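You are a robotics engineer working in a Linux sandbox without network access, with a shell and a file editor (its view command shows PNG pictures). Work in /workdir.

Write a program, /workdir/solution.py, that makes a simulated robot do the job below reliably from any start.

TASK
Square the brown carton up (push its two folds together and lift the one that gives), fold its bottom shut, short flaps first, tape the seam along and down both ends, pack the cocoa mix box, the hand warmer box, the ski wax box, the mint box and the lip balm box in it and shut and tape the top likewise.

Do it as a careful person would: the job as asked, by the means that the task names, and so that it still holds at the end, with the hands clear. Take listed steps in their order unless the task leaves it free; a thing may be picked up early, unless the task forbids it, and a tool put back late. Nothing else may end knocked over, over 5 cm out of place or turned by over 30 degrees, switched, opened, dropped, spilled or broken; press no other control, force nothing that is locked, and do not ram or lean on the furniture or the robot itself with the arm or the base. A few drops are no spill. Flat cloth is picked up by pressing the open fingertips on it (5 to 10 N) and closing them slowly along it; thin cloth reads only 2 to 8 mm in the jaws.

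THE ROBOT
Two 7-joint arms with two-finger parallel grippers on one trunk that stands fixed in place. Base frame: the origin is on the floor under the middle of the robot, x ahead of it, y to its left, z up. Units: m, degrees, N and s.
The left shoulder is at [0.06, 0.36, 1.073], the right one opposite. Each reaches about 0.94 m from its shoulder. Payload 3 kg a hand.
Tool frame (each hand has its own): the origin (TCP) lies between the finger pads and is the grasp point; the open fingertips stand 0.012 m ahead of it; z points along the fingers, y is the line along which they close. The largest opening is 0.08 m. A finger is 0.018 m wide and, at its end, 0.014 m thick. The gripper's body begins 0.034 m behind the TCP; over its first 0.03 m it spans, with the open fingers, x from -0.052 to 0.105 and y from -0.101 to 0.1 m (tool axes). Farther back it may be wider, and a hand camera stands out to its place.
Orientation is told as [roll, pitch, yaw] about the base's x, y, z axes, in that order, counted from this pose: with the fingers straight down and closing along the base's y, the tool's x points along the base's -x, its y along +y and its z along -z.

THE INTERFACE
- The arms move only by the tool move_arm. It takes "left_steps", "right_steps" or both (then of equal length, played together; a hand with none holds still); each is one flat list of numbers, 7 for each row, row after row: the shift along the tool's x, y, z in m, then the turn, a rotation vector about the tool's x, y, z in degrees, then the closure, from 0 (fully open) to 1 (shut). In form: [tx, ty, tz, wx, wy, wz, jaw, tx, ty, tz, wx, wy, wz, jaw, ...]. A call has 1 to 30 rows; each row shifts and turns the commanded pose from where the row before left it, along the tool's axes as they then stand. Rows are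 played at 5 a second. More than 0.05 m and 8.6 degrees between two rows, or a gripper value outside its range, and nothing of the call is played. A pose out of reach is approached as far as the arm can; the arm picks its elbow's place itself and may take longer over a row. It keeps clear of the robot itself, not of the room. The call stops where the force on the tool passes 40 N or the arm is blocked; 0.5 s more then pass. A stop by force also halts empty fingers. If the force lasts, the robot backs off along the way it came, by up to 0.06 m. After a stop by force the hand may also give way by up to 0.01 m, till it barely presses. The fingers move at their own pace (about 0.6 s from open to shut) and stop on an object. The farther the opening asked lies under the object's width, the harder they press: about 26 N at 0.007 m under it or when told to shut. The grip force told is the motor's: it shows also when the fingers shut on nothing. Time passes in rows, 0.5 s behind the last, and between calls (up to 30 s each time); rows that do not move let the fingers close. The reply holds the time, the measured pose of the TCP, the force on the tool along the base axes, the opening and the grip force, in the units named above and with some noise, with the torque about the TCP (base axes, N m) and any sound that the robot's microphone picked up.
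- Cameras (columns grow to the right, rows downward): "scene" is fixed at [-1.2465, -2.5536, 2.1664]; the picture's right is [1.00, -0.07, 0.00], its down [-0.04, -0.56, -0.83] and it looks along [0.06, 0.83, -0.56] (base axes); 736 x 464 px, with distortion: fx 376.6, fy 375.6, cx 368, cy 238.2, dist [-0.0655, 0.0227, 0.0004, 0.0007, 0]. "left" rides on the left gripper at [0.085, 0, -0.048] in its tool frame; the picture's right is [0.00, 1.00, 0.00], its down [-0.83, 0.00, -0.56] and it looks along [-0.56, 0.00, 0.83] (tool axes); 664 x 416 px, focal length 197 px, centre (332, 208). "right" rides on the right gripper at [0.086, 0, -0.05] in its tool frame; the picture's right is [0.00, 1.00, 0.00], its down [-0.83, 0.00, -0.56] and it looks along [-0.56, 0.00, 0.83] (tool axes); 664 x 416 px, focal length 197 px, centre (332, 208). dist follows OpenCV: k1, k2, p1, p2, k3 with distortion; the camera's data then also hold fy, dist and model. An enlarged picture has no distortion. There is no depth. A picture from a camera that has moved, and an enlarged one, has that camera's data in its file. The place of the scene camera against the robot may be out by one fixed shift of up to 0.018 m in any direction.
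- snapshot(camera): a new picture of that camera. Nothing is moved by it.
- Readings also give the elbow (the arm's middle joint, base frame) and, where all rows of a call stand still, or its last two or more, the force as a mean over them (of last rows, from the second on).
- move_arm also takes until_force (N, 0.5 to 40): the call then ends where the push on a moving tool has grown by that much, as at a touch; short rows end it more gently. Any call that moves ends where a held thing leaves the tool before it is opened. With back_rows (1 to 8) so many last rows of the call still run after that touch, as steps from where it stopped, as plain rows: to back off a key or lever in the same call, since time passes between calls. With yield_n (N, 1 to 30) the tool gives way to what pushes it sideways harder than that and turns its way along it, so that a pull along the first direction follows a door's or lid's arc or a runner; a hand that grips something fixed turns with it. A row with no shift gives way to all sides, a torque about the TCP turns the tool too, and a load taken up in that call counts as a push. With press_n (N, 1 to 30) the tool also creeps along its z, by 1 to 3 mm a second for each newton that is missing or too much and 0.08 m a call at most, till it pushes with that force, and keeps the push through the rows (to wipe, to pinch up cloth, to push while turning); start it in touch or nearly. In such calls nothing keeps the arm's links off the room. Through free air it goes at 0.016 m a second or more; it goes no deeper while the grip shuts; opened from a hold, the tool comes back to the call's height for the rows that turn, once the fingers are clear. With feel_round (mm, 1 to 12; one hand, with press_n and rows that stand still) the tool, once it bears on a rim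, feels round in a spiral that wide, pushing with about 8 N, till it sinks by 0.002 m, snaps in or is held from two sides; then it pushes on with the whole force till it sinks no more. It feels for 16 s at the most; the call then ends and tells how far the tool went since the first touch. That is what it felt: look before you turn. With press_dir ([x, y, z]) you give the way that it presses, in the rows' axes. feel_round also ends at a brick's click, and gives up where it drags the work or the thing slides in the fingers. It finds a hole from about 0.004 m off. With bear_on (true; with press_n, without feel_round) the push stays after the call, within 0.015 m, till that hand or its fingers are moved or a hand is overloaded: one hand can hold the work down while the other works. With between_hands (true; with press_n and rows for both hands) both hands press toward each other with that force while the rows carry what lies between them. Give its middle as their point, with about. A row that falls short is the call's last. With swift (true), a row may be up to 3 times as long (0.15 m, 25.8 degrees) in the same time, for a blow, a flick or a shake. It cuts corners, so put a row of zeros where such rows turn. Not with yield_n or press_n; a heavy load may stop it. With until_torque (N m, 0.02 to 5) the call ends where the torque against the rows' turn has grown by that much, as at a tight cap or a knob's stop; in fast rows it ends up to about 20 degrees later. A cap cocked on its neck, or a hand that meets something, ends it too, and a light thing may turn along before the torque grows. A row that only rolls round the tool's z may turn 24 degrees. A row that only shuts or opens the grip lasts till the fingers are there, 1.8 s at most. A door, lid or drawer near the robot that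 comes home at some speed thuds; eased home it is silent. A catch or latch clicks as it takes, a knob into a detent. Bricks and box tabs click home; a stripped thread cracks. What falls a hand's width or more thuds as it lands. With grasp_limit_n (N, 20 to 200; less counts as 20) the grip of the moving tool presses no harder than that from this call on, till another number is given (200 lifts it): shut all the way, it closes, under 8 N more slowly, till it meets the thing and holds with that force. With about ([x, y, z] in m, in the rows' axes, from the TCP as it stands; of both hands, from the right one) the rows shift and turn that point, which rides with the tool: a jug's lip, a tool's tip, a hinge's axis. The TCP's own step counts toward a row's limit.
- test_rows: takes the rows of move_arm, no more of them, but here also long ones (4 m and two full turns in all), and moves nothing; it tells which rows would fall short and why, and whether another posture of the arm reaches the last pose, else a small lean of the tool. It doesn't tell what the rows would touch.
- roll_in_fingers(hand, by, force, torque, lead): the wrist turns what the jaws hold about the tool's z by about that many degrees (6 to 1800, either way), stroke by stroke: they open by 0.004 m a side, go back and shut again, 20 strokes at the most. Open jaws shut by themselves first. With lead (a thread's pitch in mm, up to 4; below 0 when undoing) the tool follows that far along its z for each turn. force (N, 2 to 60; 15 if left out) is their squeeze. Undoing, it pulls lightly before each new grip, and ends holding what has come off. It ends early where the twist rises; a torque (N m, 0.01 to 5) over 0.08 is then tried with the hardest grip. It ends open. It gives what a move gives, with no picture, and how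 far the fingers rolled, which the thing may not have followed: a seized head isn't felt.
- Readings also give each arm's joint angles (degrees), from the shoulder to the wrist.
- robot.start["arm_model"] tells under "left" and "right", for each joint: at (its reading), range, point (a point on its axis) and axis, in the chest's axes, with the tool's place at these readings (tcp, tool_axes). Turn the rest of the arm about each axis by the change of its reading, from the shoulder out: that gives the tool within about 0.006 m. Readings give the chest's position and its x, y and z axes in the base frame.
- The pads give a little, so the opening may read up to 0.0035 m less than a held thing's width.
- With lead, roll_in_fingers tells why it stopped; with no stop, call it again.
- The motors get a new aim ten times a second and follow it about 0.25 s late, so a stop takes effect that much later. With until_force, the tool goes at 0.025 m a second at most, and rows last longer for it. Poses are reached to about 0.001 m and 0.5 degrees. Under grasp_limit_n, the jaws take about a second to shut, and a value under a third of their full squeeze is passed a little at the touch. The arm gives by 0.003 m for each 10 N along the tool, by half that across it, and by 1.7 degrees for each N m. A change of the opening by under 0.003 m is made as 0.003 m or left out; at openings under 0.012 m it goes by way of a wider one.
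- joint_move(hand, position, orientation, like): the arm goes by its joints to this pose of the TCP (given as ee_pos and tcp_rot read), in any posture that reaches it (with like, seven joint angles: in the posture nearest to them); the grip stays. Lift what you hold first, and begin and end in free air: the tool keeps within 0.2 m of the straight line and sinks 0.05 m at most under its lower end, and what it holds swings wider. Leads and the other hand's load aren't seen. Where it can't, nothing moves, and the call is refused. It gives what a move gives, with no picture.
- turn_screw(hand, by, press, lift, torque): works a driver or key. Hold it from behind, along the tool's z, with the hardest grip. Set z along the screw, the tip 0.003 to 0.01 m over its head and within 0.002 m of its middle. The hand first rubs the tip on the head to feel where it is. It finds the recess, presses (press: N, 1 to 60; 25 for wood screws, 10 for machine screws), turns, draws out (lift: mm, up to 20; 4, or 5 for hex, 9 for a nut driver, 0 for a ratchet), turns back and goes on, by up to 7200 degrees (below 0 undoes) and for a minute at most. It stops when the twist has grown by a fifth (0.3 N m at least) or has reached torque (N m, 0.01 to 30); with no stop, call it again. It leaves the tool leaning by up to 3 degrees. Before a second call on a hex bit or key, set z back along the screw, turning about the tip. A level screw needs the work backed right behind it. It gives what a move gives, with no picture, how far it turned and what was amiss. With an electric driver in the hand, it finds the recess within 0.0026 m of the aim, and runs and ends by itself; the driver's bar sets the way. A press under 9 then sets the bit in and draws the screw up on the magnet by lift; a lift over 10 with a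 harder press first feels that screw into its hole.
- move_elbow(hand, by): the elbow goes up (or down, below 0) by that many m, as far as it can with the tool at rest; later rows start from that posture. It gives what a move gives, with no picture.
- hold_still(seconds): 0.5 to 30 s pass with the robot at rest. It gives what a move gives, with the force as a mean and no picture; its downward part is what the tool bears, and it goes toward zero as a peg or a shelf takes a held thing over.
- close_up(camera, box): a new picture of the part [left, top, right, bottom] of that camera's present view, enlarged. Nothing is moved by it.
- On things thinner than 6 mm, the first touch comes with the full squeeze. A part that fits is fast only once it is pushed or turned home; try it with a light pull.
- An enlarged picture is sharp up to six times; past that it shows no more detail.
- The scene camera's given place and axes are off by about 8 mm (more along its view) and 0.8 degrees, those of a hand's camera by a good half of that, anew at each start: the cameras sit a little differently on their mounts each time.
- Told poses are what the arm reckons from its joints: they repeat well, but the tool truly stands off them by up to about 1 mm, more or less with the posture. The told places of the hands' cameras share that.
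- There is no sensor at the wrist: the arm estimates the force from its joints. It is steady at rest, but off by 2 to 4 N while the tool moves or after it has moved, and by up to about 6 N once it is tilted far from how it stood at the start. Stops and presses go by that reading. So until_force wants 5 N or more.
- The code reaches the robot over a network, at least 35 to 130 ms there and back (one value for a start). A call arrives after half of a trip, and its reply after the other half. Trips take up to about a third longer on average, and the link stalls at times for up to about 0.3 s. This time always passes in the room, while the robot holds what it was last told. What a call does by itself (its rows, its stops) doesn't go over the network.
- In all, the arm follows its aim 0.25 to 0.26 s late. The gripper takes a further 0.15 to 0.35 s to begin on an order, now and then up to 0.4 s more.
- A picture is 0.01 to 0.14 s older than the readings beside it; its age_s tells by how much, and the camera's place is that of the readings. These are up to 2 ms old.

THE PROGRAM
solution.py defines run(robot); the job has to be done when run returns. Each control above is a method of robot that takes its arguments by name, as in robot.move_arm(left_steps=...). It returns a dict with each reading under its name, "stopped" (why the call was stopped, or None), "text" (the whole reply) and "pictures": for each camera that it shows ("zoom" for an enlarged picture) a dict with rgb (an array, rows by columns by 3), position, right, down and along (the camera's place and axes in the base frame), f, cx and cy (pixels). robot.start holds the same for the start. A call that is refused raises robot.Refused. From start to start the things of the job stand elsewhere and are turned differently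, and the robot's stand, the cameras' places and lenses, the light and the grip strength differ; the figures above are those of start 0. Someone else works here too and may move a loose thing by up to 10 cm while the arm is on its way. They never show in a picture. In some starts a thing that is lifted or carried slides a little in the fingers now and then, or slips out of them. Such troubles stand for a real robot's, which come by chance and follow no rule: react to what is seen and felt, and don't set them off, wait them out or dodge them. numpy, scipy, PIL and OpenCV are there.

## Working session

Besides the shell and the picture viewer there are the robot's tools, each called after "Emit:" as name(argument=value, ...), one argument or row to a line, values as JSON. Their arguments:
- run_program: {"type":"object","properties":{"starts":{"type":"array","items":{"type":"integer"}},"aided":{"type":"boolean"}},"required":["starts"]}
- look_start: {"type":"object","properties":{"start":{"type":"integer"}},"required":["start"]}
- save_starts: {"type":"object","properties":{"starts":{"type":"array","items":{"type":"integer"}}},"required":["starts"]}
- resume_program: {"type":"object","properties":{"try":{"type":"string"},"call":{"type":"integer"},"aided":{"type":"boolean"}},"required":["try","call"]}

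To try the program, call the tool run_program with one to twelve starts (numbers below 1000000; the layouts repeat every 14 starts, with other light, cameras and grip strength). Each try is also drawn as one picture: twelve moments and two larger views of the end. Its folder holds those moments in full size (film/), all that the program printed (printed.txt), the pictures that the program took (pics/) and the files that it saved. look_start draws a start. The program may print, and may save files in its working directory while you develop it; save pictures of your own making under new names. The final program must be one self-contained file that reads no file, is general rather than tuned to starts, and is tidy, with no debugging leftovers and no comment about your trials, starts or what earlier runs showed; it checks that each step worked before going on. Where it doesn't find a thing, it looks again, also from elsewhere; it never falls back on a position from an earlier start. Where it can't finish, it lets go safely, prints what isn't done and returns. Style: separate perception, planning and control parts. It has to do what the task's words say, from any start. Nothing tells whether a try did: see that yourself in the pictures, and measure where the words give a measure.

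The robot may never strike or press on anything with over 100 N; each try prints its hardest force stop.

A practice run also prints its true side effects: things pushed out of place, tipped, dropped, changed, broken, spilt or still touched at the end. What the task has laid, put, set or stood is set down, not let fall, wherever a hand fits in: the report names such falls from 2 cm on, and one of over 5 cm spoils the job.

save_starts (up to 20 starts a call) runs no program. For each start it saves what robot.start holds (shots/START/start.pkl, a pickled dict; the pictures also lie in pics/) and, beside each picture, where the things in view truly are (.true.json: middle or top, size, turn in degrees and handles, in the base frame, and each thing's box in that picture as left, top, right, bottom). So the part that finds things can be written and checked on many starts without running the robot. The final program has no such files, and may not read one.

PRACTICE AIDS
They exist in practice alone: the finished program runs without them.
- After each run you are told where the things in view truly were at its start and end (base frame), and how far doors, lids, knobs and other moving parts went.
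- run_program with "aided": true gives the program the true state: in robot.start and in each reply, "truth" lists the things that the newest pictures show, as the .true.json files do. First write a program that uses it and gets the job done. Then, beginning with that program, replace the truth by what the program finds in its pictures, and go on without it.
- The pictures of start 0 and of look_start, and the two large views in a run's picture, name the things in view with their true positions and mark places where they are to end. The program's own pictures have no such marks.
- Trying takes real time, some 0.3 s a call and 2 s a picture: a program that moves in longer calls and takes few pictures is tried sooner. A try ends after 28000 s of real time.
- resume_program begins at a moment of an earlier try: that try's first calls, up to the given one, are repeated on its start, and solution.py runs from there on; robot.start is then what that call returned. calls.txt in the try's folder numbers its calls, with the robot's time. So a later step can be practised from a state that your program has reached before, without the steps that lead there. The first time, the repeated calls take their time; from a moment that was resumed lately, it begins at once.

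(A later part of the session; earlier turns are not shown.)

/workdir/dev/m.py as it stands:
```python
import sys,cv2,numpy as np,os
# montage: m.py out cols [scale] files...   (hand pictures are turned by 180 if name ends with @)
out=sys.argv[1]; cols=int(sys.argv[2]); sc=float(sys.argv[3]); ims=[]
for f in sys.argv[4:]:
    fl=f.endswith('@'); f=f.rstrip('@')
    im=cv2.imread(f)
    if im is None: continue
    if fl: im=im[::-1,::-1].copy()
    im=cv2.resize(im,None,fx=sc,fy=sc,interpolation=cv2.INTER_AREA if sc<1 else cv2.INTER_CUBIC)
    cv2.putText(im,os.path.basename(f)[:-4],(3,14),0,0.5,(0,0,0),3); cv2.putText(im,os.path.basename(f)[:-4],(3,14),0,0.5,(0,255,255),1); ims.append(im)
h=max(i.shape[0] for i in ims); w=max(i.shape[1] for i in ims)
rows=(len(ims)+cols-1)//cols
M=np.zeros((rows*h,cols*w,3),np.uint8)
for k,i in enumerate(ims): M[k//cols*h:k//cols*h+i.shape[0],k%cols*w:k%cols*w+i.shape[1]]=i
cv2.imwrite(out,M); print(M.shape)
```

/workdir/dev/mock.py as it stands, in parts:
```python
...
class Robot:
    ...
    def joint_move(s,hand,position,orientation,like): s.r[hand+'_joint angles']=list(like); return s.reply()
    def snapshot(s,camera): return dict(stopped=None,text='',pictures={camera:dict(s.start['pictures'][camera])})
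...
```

View /workdir/v/packed.png

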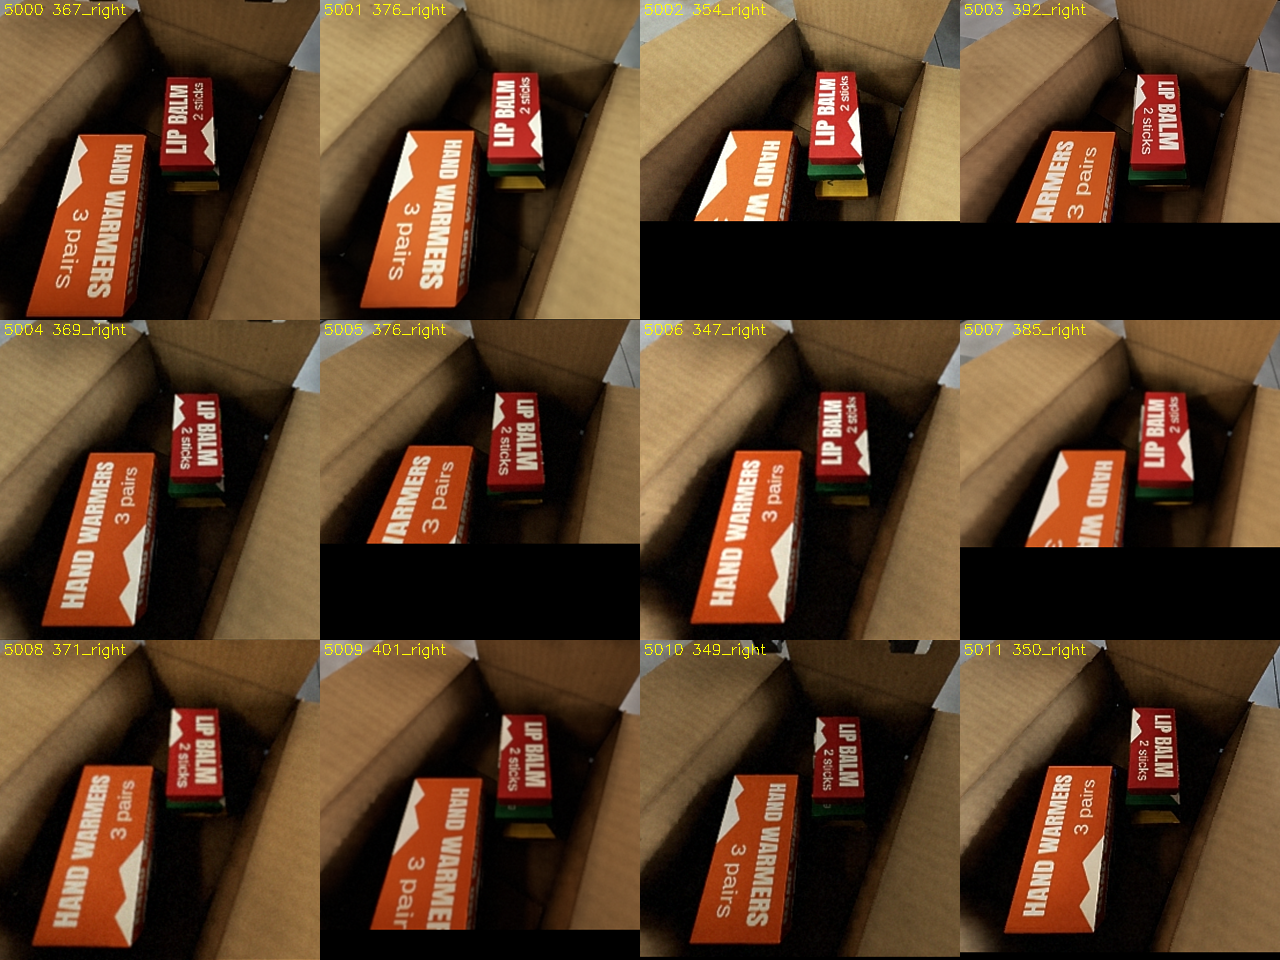

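View /workdir/v/far.png

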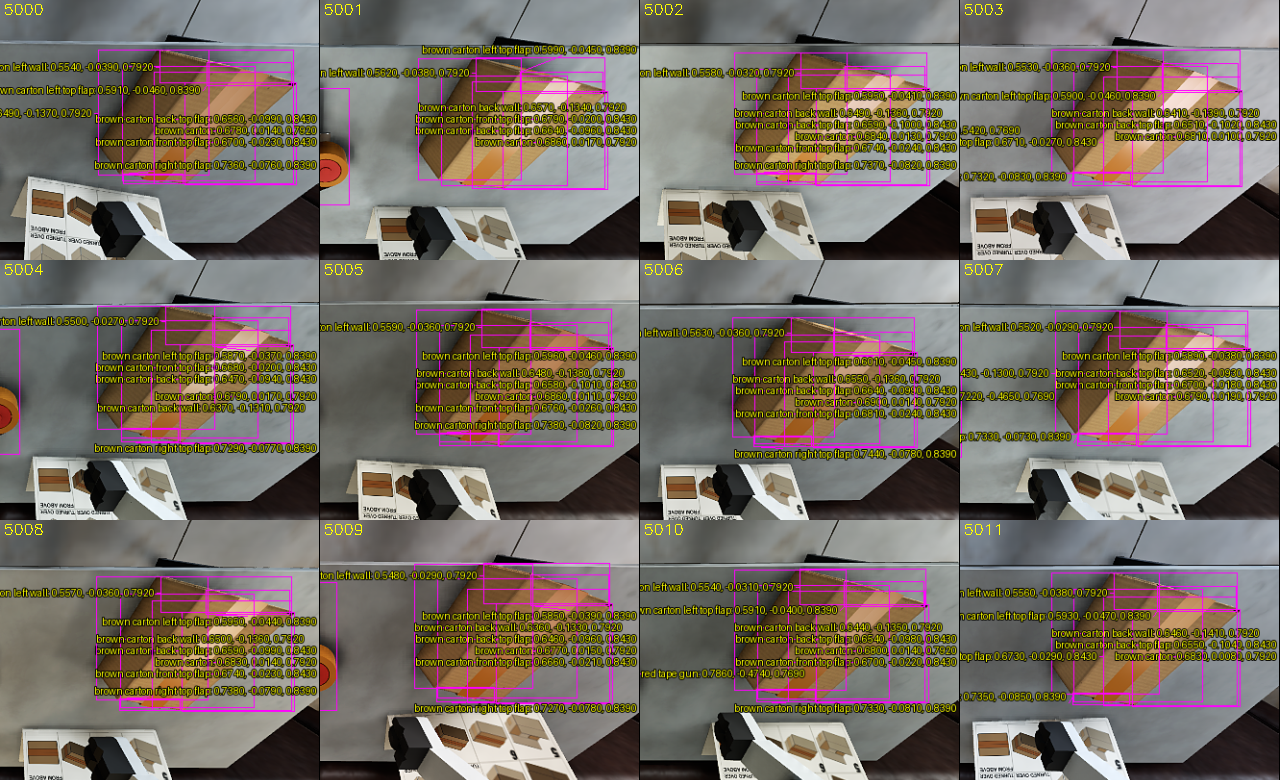

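View /workdir/v/last.png

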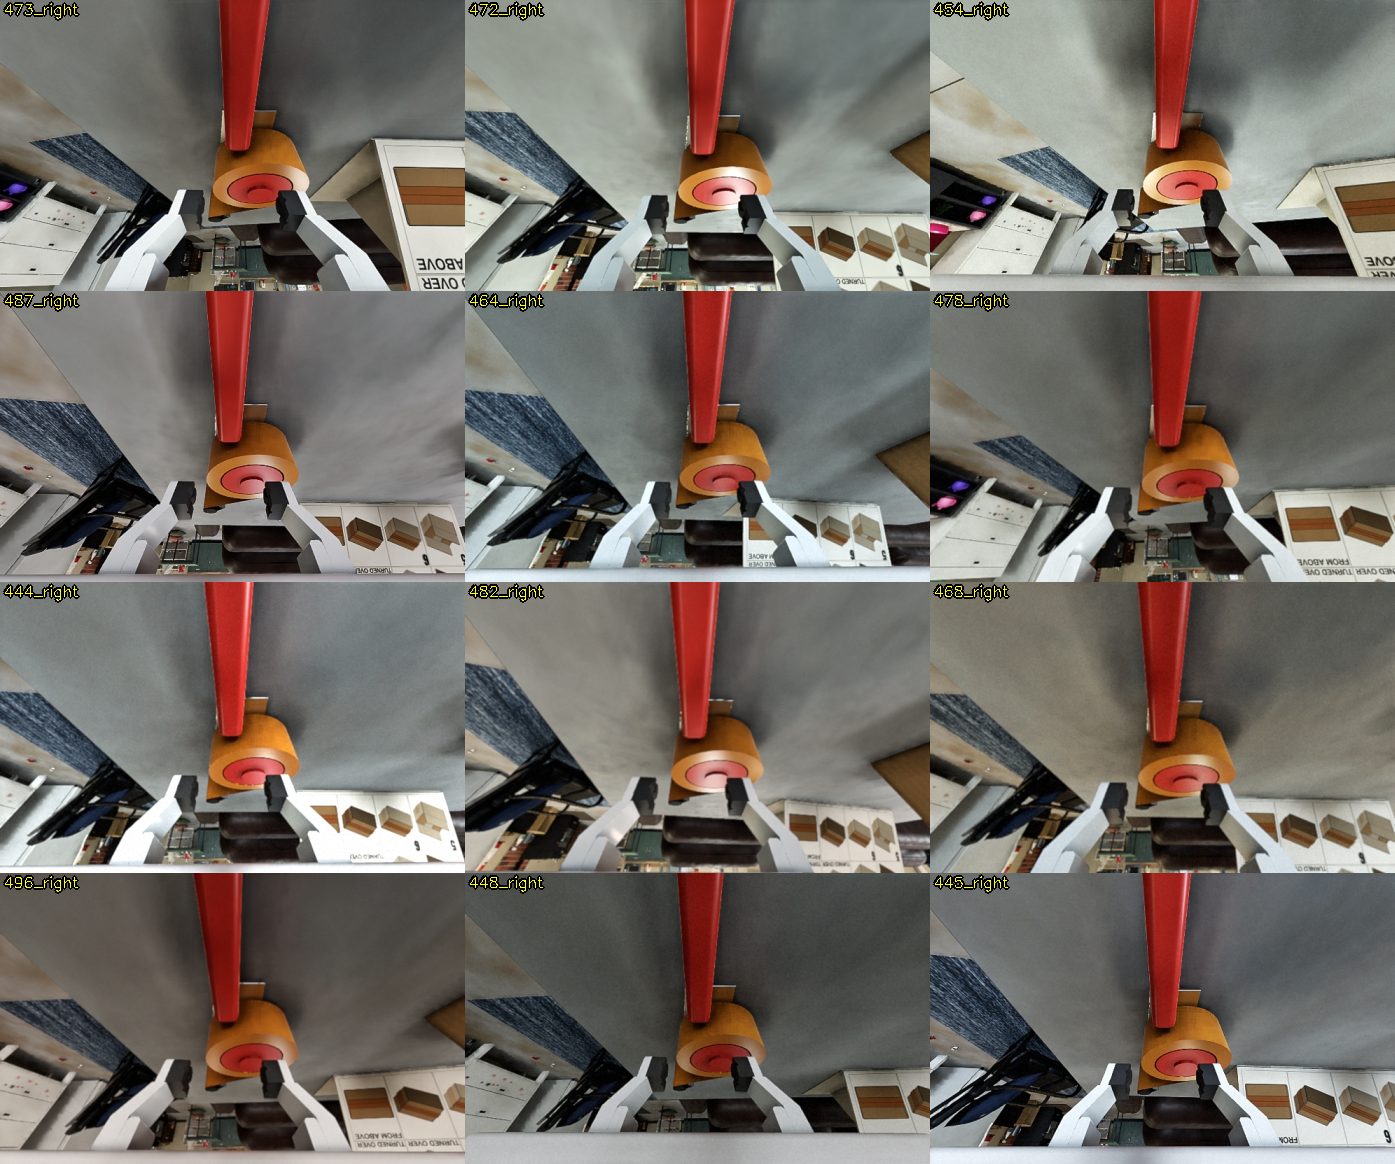

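```bash
cd /workdir; cmp solution.py runs/097_start5000/solution.py && echo identical; cp solution.py bak/solution_097.py; grep -n "^import\|^from\|open(\|imwrite\|pickle\|truth\|print(" solution.py; tail -22 solution.py; head -30 solution.py
```

```text
identical
7:from contextlib import suppress
8:from copy import copy
9:from dataclasses import dataclass, field, replace
10:from functools import cached_property, lru_cache, partial
11:from itertools import islice, product
12:from operator import itemgetter
14:import cv2
15:import numpy as np
16:from scipy.spatial.transform import Rotation
348:    def is_open(self):
1987:        if scene.carton.is_open() and is_inside(inside):
2480:                print(f"Trying to {what}: {trouble}.")
2497:            print("Not done: " + "; ".join(what for what, _ in steps[index:]) + ".")
                return True
            except Trouble as trouble:
                print(f"Trying to {what}: {trouble}.")
        return False

    def give_up(self):
        for _ in range(TRIES if self.scene else 0):
            with suppress(Trouble):
                self.draw_off()
                self.park(*SIDE)
                return


def run(robot):
    job = Job(robot)
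    steps = job.steps()
    for index, (what, step) in enumerate(steps):
        if not job.attempt(what, step):
            job.give_up()
            print("Not done: " + "; ".join(what for what, _ in steps[index:]) + ".")
            return
    job.attempt("take the hands away", lambda: job.park(*SIDE))
"""Erects a flat carton, tapes its bottom, packs five boxes in it and tapes its top.

Parts: geometry, the shapes of the things, perception, planning, control, and the job that
ties them together. Units are metres, degrees, newtons and seconds.
"""

from contextlib import suppress
from copy import copy
from dataclasses import dataclass, field, replace
from functools import cached_property, lru_cache, partial
from itertools import islice, product
from operator import itemgetter

import cv2
import numpy as np
from scipy.spatial.transform import Rotation


# ======================================================================================
# Geometry
# ======================================================================================

X, Y, Z = np.eye(3)
DOWN = np.diag([-1.0, 1.0, -1.0])  # a tool with its fingers down, closing along y
SIDE = {"left": 1, "right": -1}
CUBE = np.array(list(product((-0.5, 0.5), repeat=3)))
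QUARTER_TURNS = np.round(Rotation.create_group("O").as_matrix())  # those that keep a cube


class Trouble(Exception):
```

```bash
cd /workdir; for s in 5002 5004 5009; do tail -1 runs/097_start$s/calls.txt | cut -c1-60; done; cat > solution.py <<'E'
import numpy as np, cv2
def run(robot):
    robot.joint_move(hand="right", position=[0.84, -0.36, 0.98], orientation=[0, 0, 95])
    p = robot.snapshot(camera="right")["pictures"]["right"]
    d = np.array([0.77, -0.085, 0.79]) - p["position"]; z = d @ p["along"]
    u = p["cx"] + p["f"] * (d @ p["right"]) / z; v = p["cy"] + p["f"] * (d @ p["down"]) / z
    robot.close_up(camera="right", box=[int(u - 90), int(v - 56), int(u + 90), int(v + 56)])
E
```

```text
405 887.0 s move_arm
413 953.4 s move_arm
444 1015.5 s move_arm
```

Emit:
resume_program(
  try="097_start5009",
  call=444,
)

```text
start 5009: the program ran to its end; ended at 1019 s after 3 calls; force stops 0; side effects: cocoa mix box was let fall 2 cm into its place; ski wax box was let fall 3 cm into its place; picture: runs/098_start5009/film.png
truly, at the start (base frame, m): brown carton middle [0.735, 0.069, 0.742], turned -106.0 degrees; cocoa mix box middle [0.89, 0.333, 0.758], turned 73.0 degrees; brown carton inside top [0.692, 0.081, 0.818], turned -106.0 degrees; hand warmer box middle [0.629, 0.368, 0.758], turned 169.0 degrees; ski wax box middle [0.637, 0.256, 0.754], turned -30.0 degrees; mint box middle [0.683, -0.296, 0.752], turned 27.0 degrees; lip balm box middle [0.855, -0.244, 0.751], turned -109.0 degrees; brown carton back wall middle [0.694, -0.075, 0.751], turned to 178.0 degrees (shut 90.0, open 0.0); brown carton back bottom flap middle [0.608, -0.051, 0.751], turned to 0.0 degrees (shut 90.0, open 0.0); brown carton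 back top flap middle [0.779, -0.1, 0.751], turned to 0.0 degrees (shut 90.0, open 0.0); red tape gun middle [0.713, -0.423, 0.769], turned -2.0 degrees; brown carton front bottom flap middle [0.65, 0.093, 0.742], turned to 0.0 degrees (shut 90.0, open 0.0); brown carton front top flap middle [0.82, 0.044, 0.742], turned to 0.0 degrees (shut 90.0, open 0.0); brown carton left wall middle [0.745, 0.103, 0.748], turned to 2.0 degrees (shut 90.0, open 0.0); brown carton left bottom flap middle [0.663, 0.126, 0.748], turned to 0.0 degrees (shut 90.0, open 0.0); brown carton left top flap middle [0.826, 0.079, 0.748], turned to 0.0 degrees (shut 90.0, open 0.0)
truly, at the end (base frame, m): brown carton middle [0.677, 0.015, 0.792], turned -16.0 degrees; cocoa mix box middle [0.692, -0.081, 0.765], turned -167.0 degrees; brown carton inside top [0.656, -0.059, 0.748], turned -16.0 degrees; hand warmer box middle [0.696, -0.078, 0.801], turned 12.0 degrees; ski wax box middle [0.621, -0.027, 0.761], turned -170.0 degrees; mint box middle [0.619, -0.033, 0.787], turned 10.0 degrees; lip balm box middle [0.613, -0.034, 0.81], turned 11.0 degrees; red tape gun middle [0.713, -0.421, 0.769], turned -1.0 degrees; brown carton right top flap middle [0.727, -0.078, 0.839], turned to 90.0 degrees (shut 90.0, open 0.0); brown carton right wall middle [0.764, -0.089, 0.792], turned to 89.8 degrees (shut 90.0, open 0.0); brown carton back top flap middle [0.646, -0.096, 0.843], turned to 90.3 degrees (shut 90.0, open 0.0); brown carton back wall middle [0.636, -0.133, 0.792], turned to 90.2 degrees (shut 90.0, open 0.0); brown carton front top flap middle [0.666, -0.021, 0.843], turned to 90.3 degrees (shut 90.0, open 0.0); brown carton left top flap middle [0.585, -0.039, 0.839], turned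 to 90.0 degrees (shut 90.0, open 0.0); brown carton back bottom flap middle [0.646, -0.096, 0.742], turned to 90.0 degrees (shut 90.0, open 0.0); brown carton left wall middle [0.548, -0.029, 0.792], turned to 89.8 degrees (shut 90.0, open 0.0)
truly, parts that move: brown carton back wall turns from 90 (shut) to 0 (open) degrees: 178 at the start, 45 to 178 on the way, 90.2 at the end; brown carton back bottom flap turns from 90 (shut) to 0 (open) degrees: 0 at the start, -123.6 to 90.3 on the way, 90 at the end; brown carton back top flap turns from 90 (shut) to 0 (open) degrees: 0 at the start, -122.4 to 90.3 on the way, 90.3 at the end; brown carton front bottom flap turns from 90 (shut) to 0 (open) degrees: 0 at the start, -121.6 to 90.4 on the way, 90 at the end; brown carton front top flap turns from 90 (shut) to 0 (open) degrees: 0 at the start, -121.4 to 90.4 on the way, 90.3 at the end; brown carton left wall turns from 90 (shut) to 0 (open) degrees: 2 at the start, 2 to 135 on the way, 89.8 at the end; brown carton left bottom flap turns from 90 (shut) to 0 (open) degrees: 0 at the start, 0 to 102.5 on the way, 89.7 at the end; brown carton left top flap turns from 90 (shut) to 0 (open) degrees: 0 at the start, 0 to 102.6 on the way, 90 at the end
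```

Emit:
resume_program(
  try="097_start5002",
  call=405,
)

```text
start 5002: the program ran to its end; ended at 890 s after 3 calls; force stops 0; side effects: cocoa mix box was let fall 2 cm into its place; ski wax box was let fall 3 cm into its place; picture: runs/099_start5002/film.png
truly, at the start (base frame, m): cocoa mix box middle [0.884, 0.185, 0.758], turned 113.0 degrees; brown carton inside top [0.677, -0.024, 0.818], turned -102.0 degrees; hand warmer box middle [0.758, 0.17, 0.758], turned -166.0 degrees; ski wax box middle [0.665, 0.261, 0.754], turned -163.0 degrees; mint box middle [0.653, -0.345, 0.752], turned 127.0 degrees; lip balm box middle [0.859, -0.377, 0.751], turned 153.0 degrees; brown carton back bottom flap middle [0.603, -0.161, 0.751], turned to 0.0 degrees (shut 90.0, open 0.0); brown carton back wall middle [0.69, -0.179, 0.751], turned to 178.0 degrees (shut 90.0, open 0.0); brown carton left bottom flap middle [0.644, 0.019, 0.748], turned to 0.0 degrees (shut 90.0, open 0.0); brown carton back top flap middle [0.777, -0.198, 0.751], turned to 0.0 degrees (shut 90.0, open 0.0); brown carton front bottom flap middle [0.633, -0.015, 0.742], turned to 0.0 degrees (shut 90.0, open 0.0); brown carton left wall middle [0.727, 0.002, 0.748], turned to 2.0 degrees (shut 90.0, open 0.0); brown carton left top flap middle [0.811, -0.016, 0.748], turned to 0.0 degrees (shut 90.0, open 0.0)
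truly, at the end (base frame, m): brown carton middle [0.684, 0.013, 0.792], turned -15.0 degrees; cocoa mix box middle [0.701, -0.087, 0.765], turned 11.0 degrees; brown carton inside top [0.664, -0.061, 0.748], turned -15.0 degrees; hand warmer box middle [0.706, -0.082, 0.801], turned 12.0 degrees; ski wax box middle [0.632, -0.03, 0.761], turned 12.0 degrees; mint box middle [0.631, -0.035, 0.787], turned -168.0 degrees; lip balm box middle [0.627, -0.036, 0.81], turned -168.0 degrees; red tape gun middle [0.794, -0.537, 0.769], turned -18.0 degrees; brown carton right top flap middle [0.737, -0.082, 0.839], turned to 90.0 degrees (shut 90.0, open 0.0); leaflet middle [1.021, -0.13, 0.873], turned -92.0 degrees; brown carton right wall middle [0.774, -0.091, 0.792], turned to 87.9 degrees (shut 90.0, open 0.0); brown carton back top flap middle [0.659, -0.1, 0.843], turned to 90.3 degrees (shut 90.0, open 0.0); brown carton back wall middle [0.649, -0.136, 0.792], turned to 92.1 degrees (shut 90.0, open 0.0); brown carton right bottom flap middle [0.737, -0.082, 0.745], turned to 89.7 degrees (shut 90.0, open 0.0); brown carton back bottom flap middle [0.659, -0.1, 0.742], turned to 90.0 degrees (shut 90.0, open 0.0); brown carton front top flap middle [0.674, -0.024, 0.843], turned to 90.3 degrees (shut 90.0, open 0.0)
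truly, parts that move: brown carton back bottom flap turns from 90 (shut) to 0 (open) degrees: 0 at the start, -118 to 90.3 on the way, 90 at the end; brown carton back wall turns from 90 (shut) to 0 (open) degrees: 178 at the start, 45 to 178 on the way, 92.1 at the end; brown carton left bottom flap turns from 90 (shut) to 0 (open) degrees: 0 at the start, 0 to 98.9 on the way, 89.7 at the end; brown carton back top flap turns from 90 (shut) to 0 (open) degrees: 0 at the start, -121.1 to 90.3 on the way, 90.3 at the end; brown carton front bottom flap turns from 90 (shut) to 0 (open) degrees: 0 at the start, -126.4 to 90.4 on the way, 90 at the end; brown carton left wall turns from 90 (shut) to 0 (open) degrees: 2 at the start, 2 to 135 on the way, 87.9 at the end; brown carton left top flap turns from 90 (shut) to 0 (open) degrees: 0 at the start, 0 to 102.5 on the way, 90 at the end; brown carton front top flap turns from 90 (shut) to 0 (open) degrees: 0 at the start, -122.1 to 90.4 on the way, 90.3 at the end
```

Emit:
resume_program(
  try="097_start5004",
  call=413,
)

```text
start 5004: the program ran to its end; ended at 957 s after 3 calls; force stops 1, the hardest at 40 N; side effects: cocoa mix box was let fall 2 cm into its place; picture: runs/100_start5004/film.png
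truly, at the start (base frame, m): cocoa mix box middle [0.863, 0.242, 0.758], turned 4.0 degrees; brown carton inside top [0.669, 0.093, 0.818], turned -106.0 degrees; hand warmer box middle [0.724, 0.287, 0.758], turned 5.0 degrees; ski wax box middle [0.594, 0.288, 0.754], turned 97.0 degrees; mint box middle [0.751, -0.291, 0.752], turned 48.0 degrees; lip balm box middle [0.892, -0.193, 0.751], turned -94.0 degrees; brown carton back bottom flap middle [0.585, -0.039, 0.751], turned to 0.0 degrees (shut 90.0, open 0.0); brown carton back wall middle [0.67, -0.064, 0.751], turned to 178.0 degrees (shut 90.0, open 0.0); brown carton back top flap middle [0.756, -0.088, 0.751], turned to 0.0 degrees (shut 90.0, open 0.0); brown carton front bottom flap middle [0.627, 0.105, 0.742], turned to 0.0 degrees (shut 90.0, open 0.0); brown carton left bottom flap middle [0.641, 0.138, 0.748], turned to 0.0 degrees (shut 90.0, open 0.0); brown carton left wall middle [0.722, 0.114, 0.748], turned to 2.0 degrees (shut 90.0, open 0.0); brown carton front top flap middle [0.798, 0.056, 0.742], turned to 0.0 degrees (shut 90.0, open 0.0); red tape gun middle [0.711, -0.431, 0.769], turned 6.0 degrees; brown carton left top flap middle [0.804, 0.09, 0.748], turned to 0.0 degrees (shut 90.0, open 0.0)
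truly, at the end (base frame, m): brown carton middle [0.679, 0.017, 0.792], turned -16.0 degrees; cocoa mix box middle [0.693, -0.08, 0.765], turned -167.0 degrees; brown carton inside top [0.658, -0.057, 0.748], turned -16.0 degrees; hand warmer box middle [0.695, -0.076, 0.801], turned -169.0 degrees; ski wax box middle [0.62, -0.029, 0.761], turned -167.0 degrees; mint box middle [0.621, -0.03, 0.787], turned -169.0 degrees; lip balm box middle [0.617, -0.031, 0.81], turned 11.0 degrees; red tape gun middle [0.715, -0.43, 0.769], turned 7.0 degrees; brown carton right top flap middle [0.729, -0.077, 0.839], turned to 90.0 degrees (shut 90.0, open 0.0); brown carton right wall middle [0.765, -0.088, 0.792], turned to 90.0 degrees (shut 90.0, open 0.0); brown carton back top flap middle [0.647, -0.094, 0.843], turned to 90.3 degrees (shut 90.0, open 0.0); brown carton back wall middle [0.637, -0.131, 0.792], turned to 90.0 degrees (shut 90.0, open 0.0); leaflet middle [1.055, -0.1, 0.873], turned -92.0 degrees; brown carton front top flap middle [0.668, -0.02, 0.843], turned to 90.3 degrees (shut 90.0, open 0.0); brown carton left top flap middle [0.587, -0.037, 0.839], turned to 90.0 degrees (shut 90.0, open 0.0); brown carton back bottom flap middle [0.647, -0.094, 0.742], turned to 90.0 degrees (shut 90.0, open 0.0)
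truly, parts that move: brown carton back bottom flap turns from 90 (shut) to 0 (open) degrees: 0 at the start, -122.1 to 90.3 on the way, 90 at the end; brown carton back wall turns from 90 (shut) to 0 (open) degrees: 178 at the start, 45 to 178 on the way, 90 at the end; brown carton back top flap turns from 90 (shut) to 0 (open) degrees: 0 at the start, -121.1 to 90.3 on the way, 90.3 at the end; brown carton front bottom flap turns from 90 (shut) to 0 (open) degrees: 0 at the start, -124.7 to 90.4 on the way, 90 at the end; brown carton left bottom flap turns from 90 (shut) to 0 (open) degrees: 0 at the start, 0 to 101.7 on the way, 89.7 at the end; brown carton left wall turns from 90 (shut) to 0 (open) degrees: 2 at the start, 2 to 135 on the way, 90 at the end; brown carton front top flap turns from 90 (shut) to 0 (open) degrees: 0 at the start, -121.8 to 90.4 on the way, 90.3 at the end; brown carton left top flap turns from 90 (shut) to 0 (open) degrees: 0 at the start, 0 to 102.5 on the way, 90 at the end
```

```bash
cd /workdir; cp bak/solution_097.py solution.py; cmp solution.py runs/097_start5000/solution.py && echo "restored, identical to the tried program"; wc -l solution.py; fs=""; for d in runs/098_* runs/099_* runs/100_*; do fs="$fs $(ls $d/pics/*.png | tail -1)@"; done; echo $fs; python3 dev/m.py v/far.png 3 0.7 $fs
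```

```text
restored, identical to the tried program
2499 solution.py
runs/098_start5009/pics/501_zoom.png@ runs/099_start5002/pics/459_zoom.png@ runs/100_start5004/pics/469_zoom.png@
(291, 1395, 3)
```

View /workdir/v/far.png

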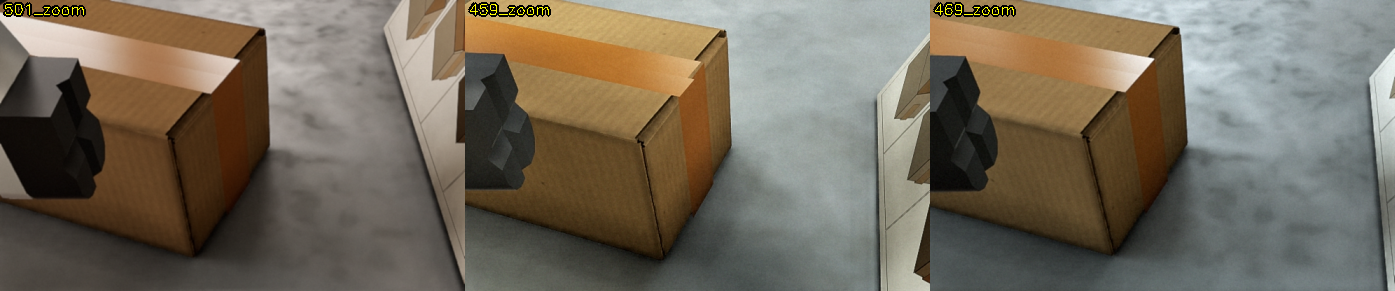

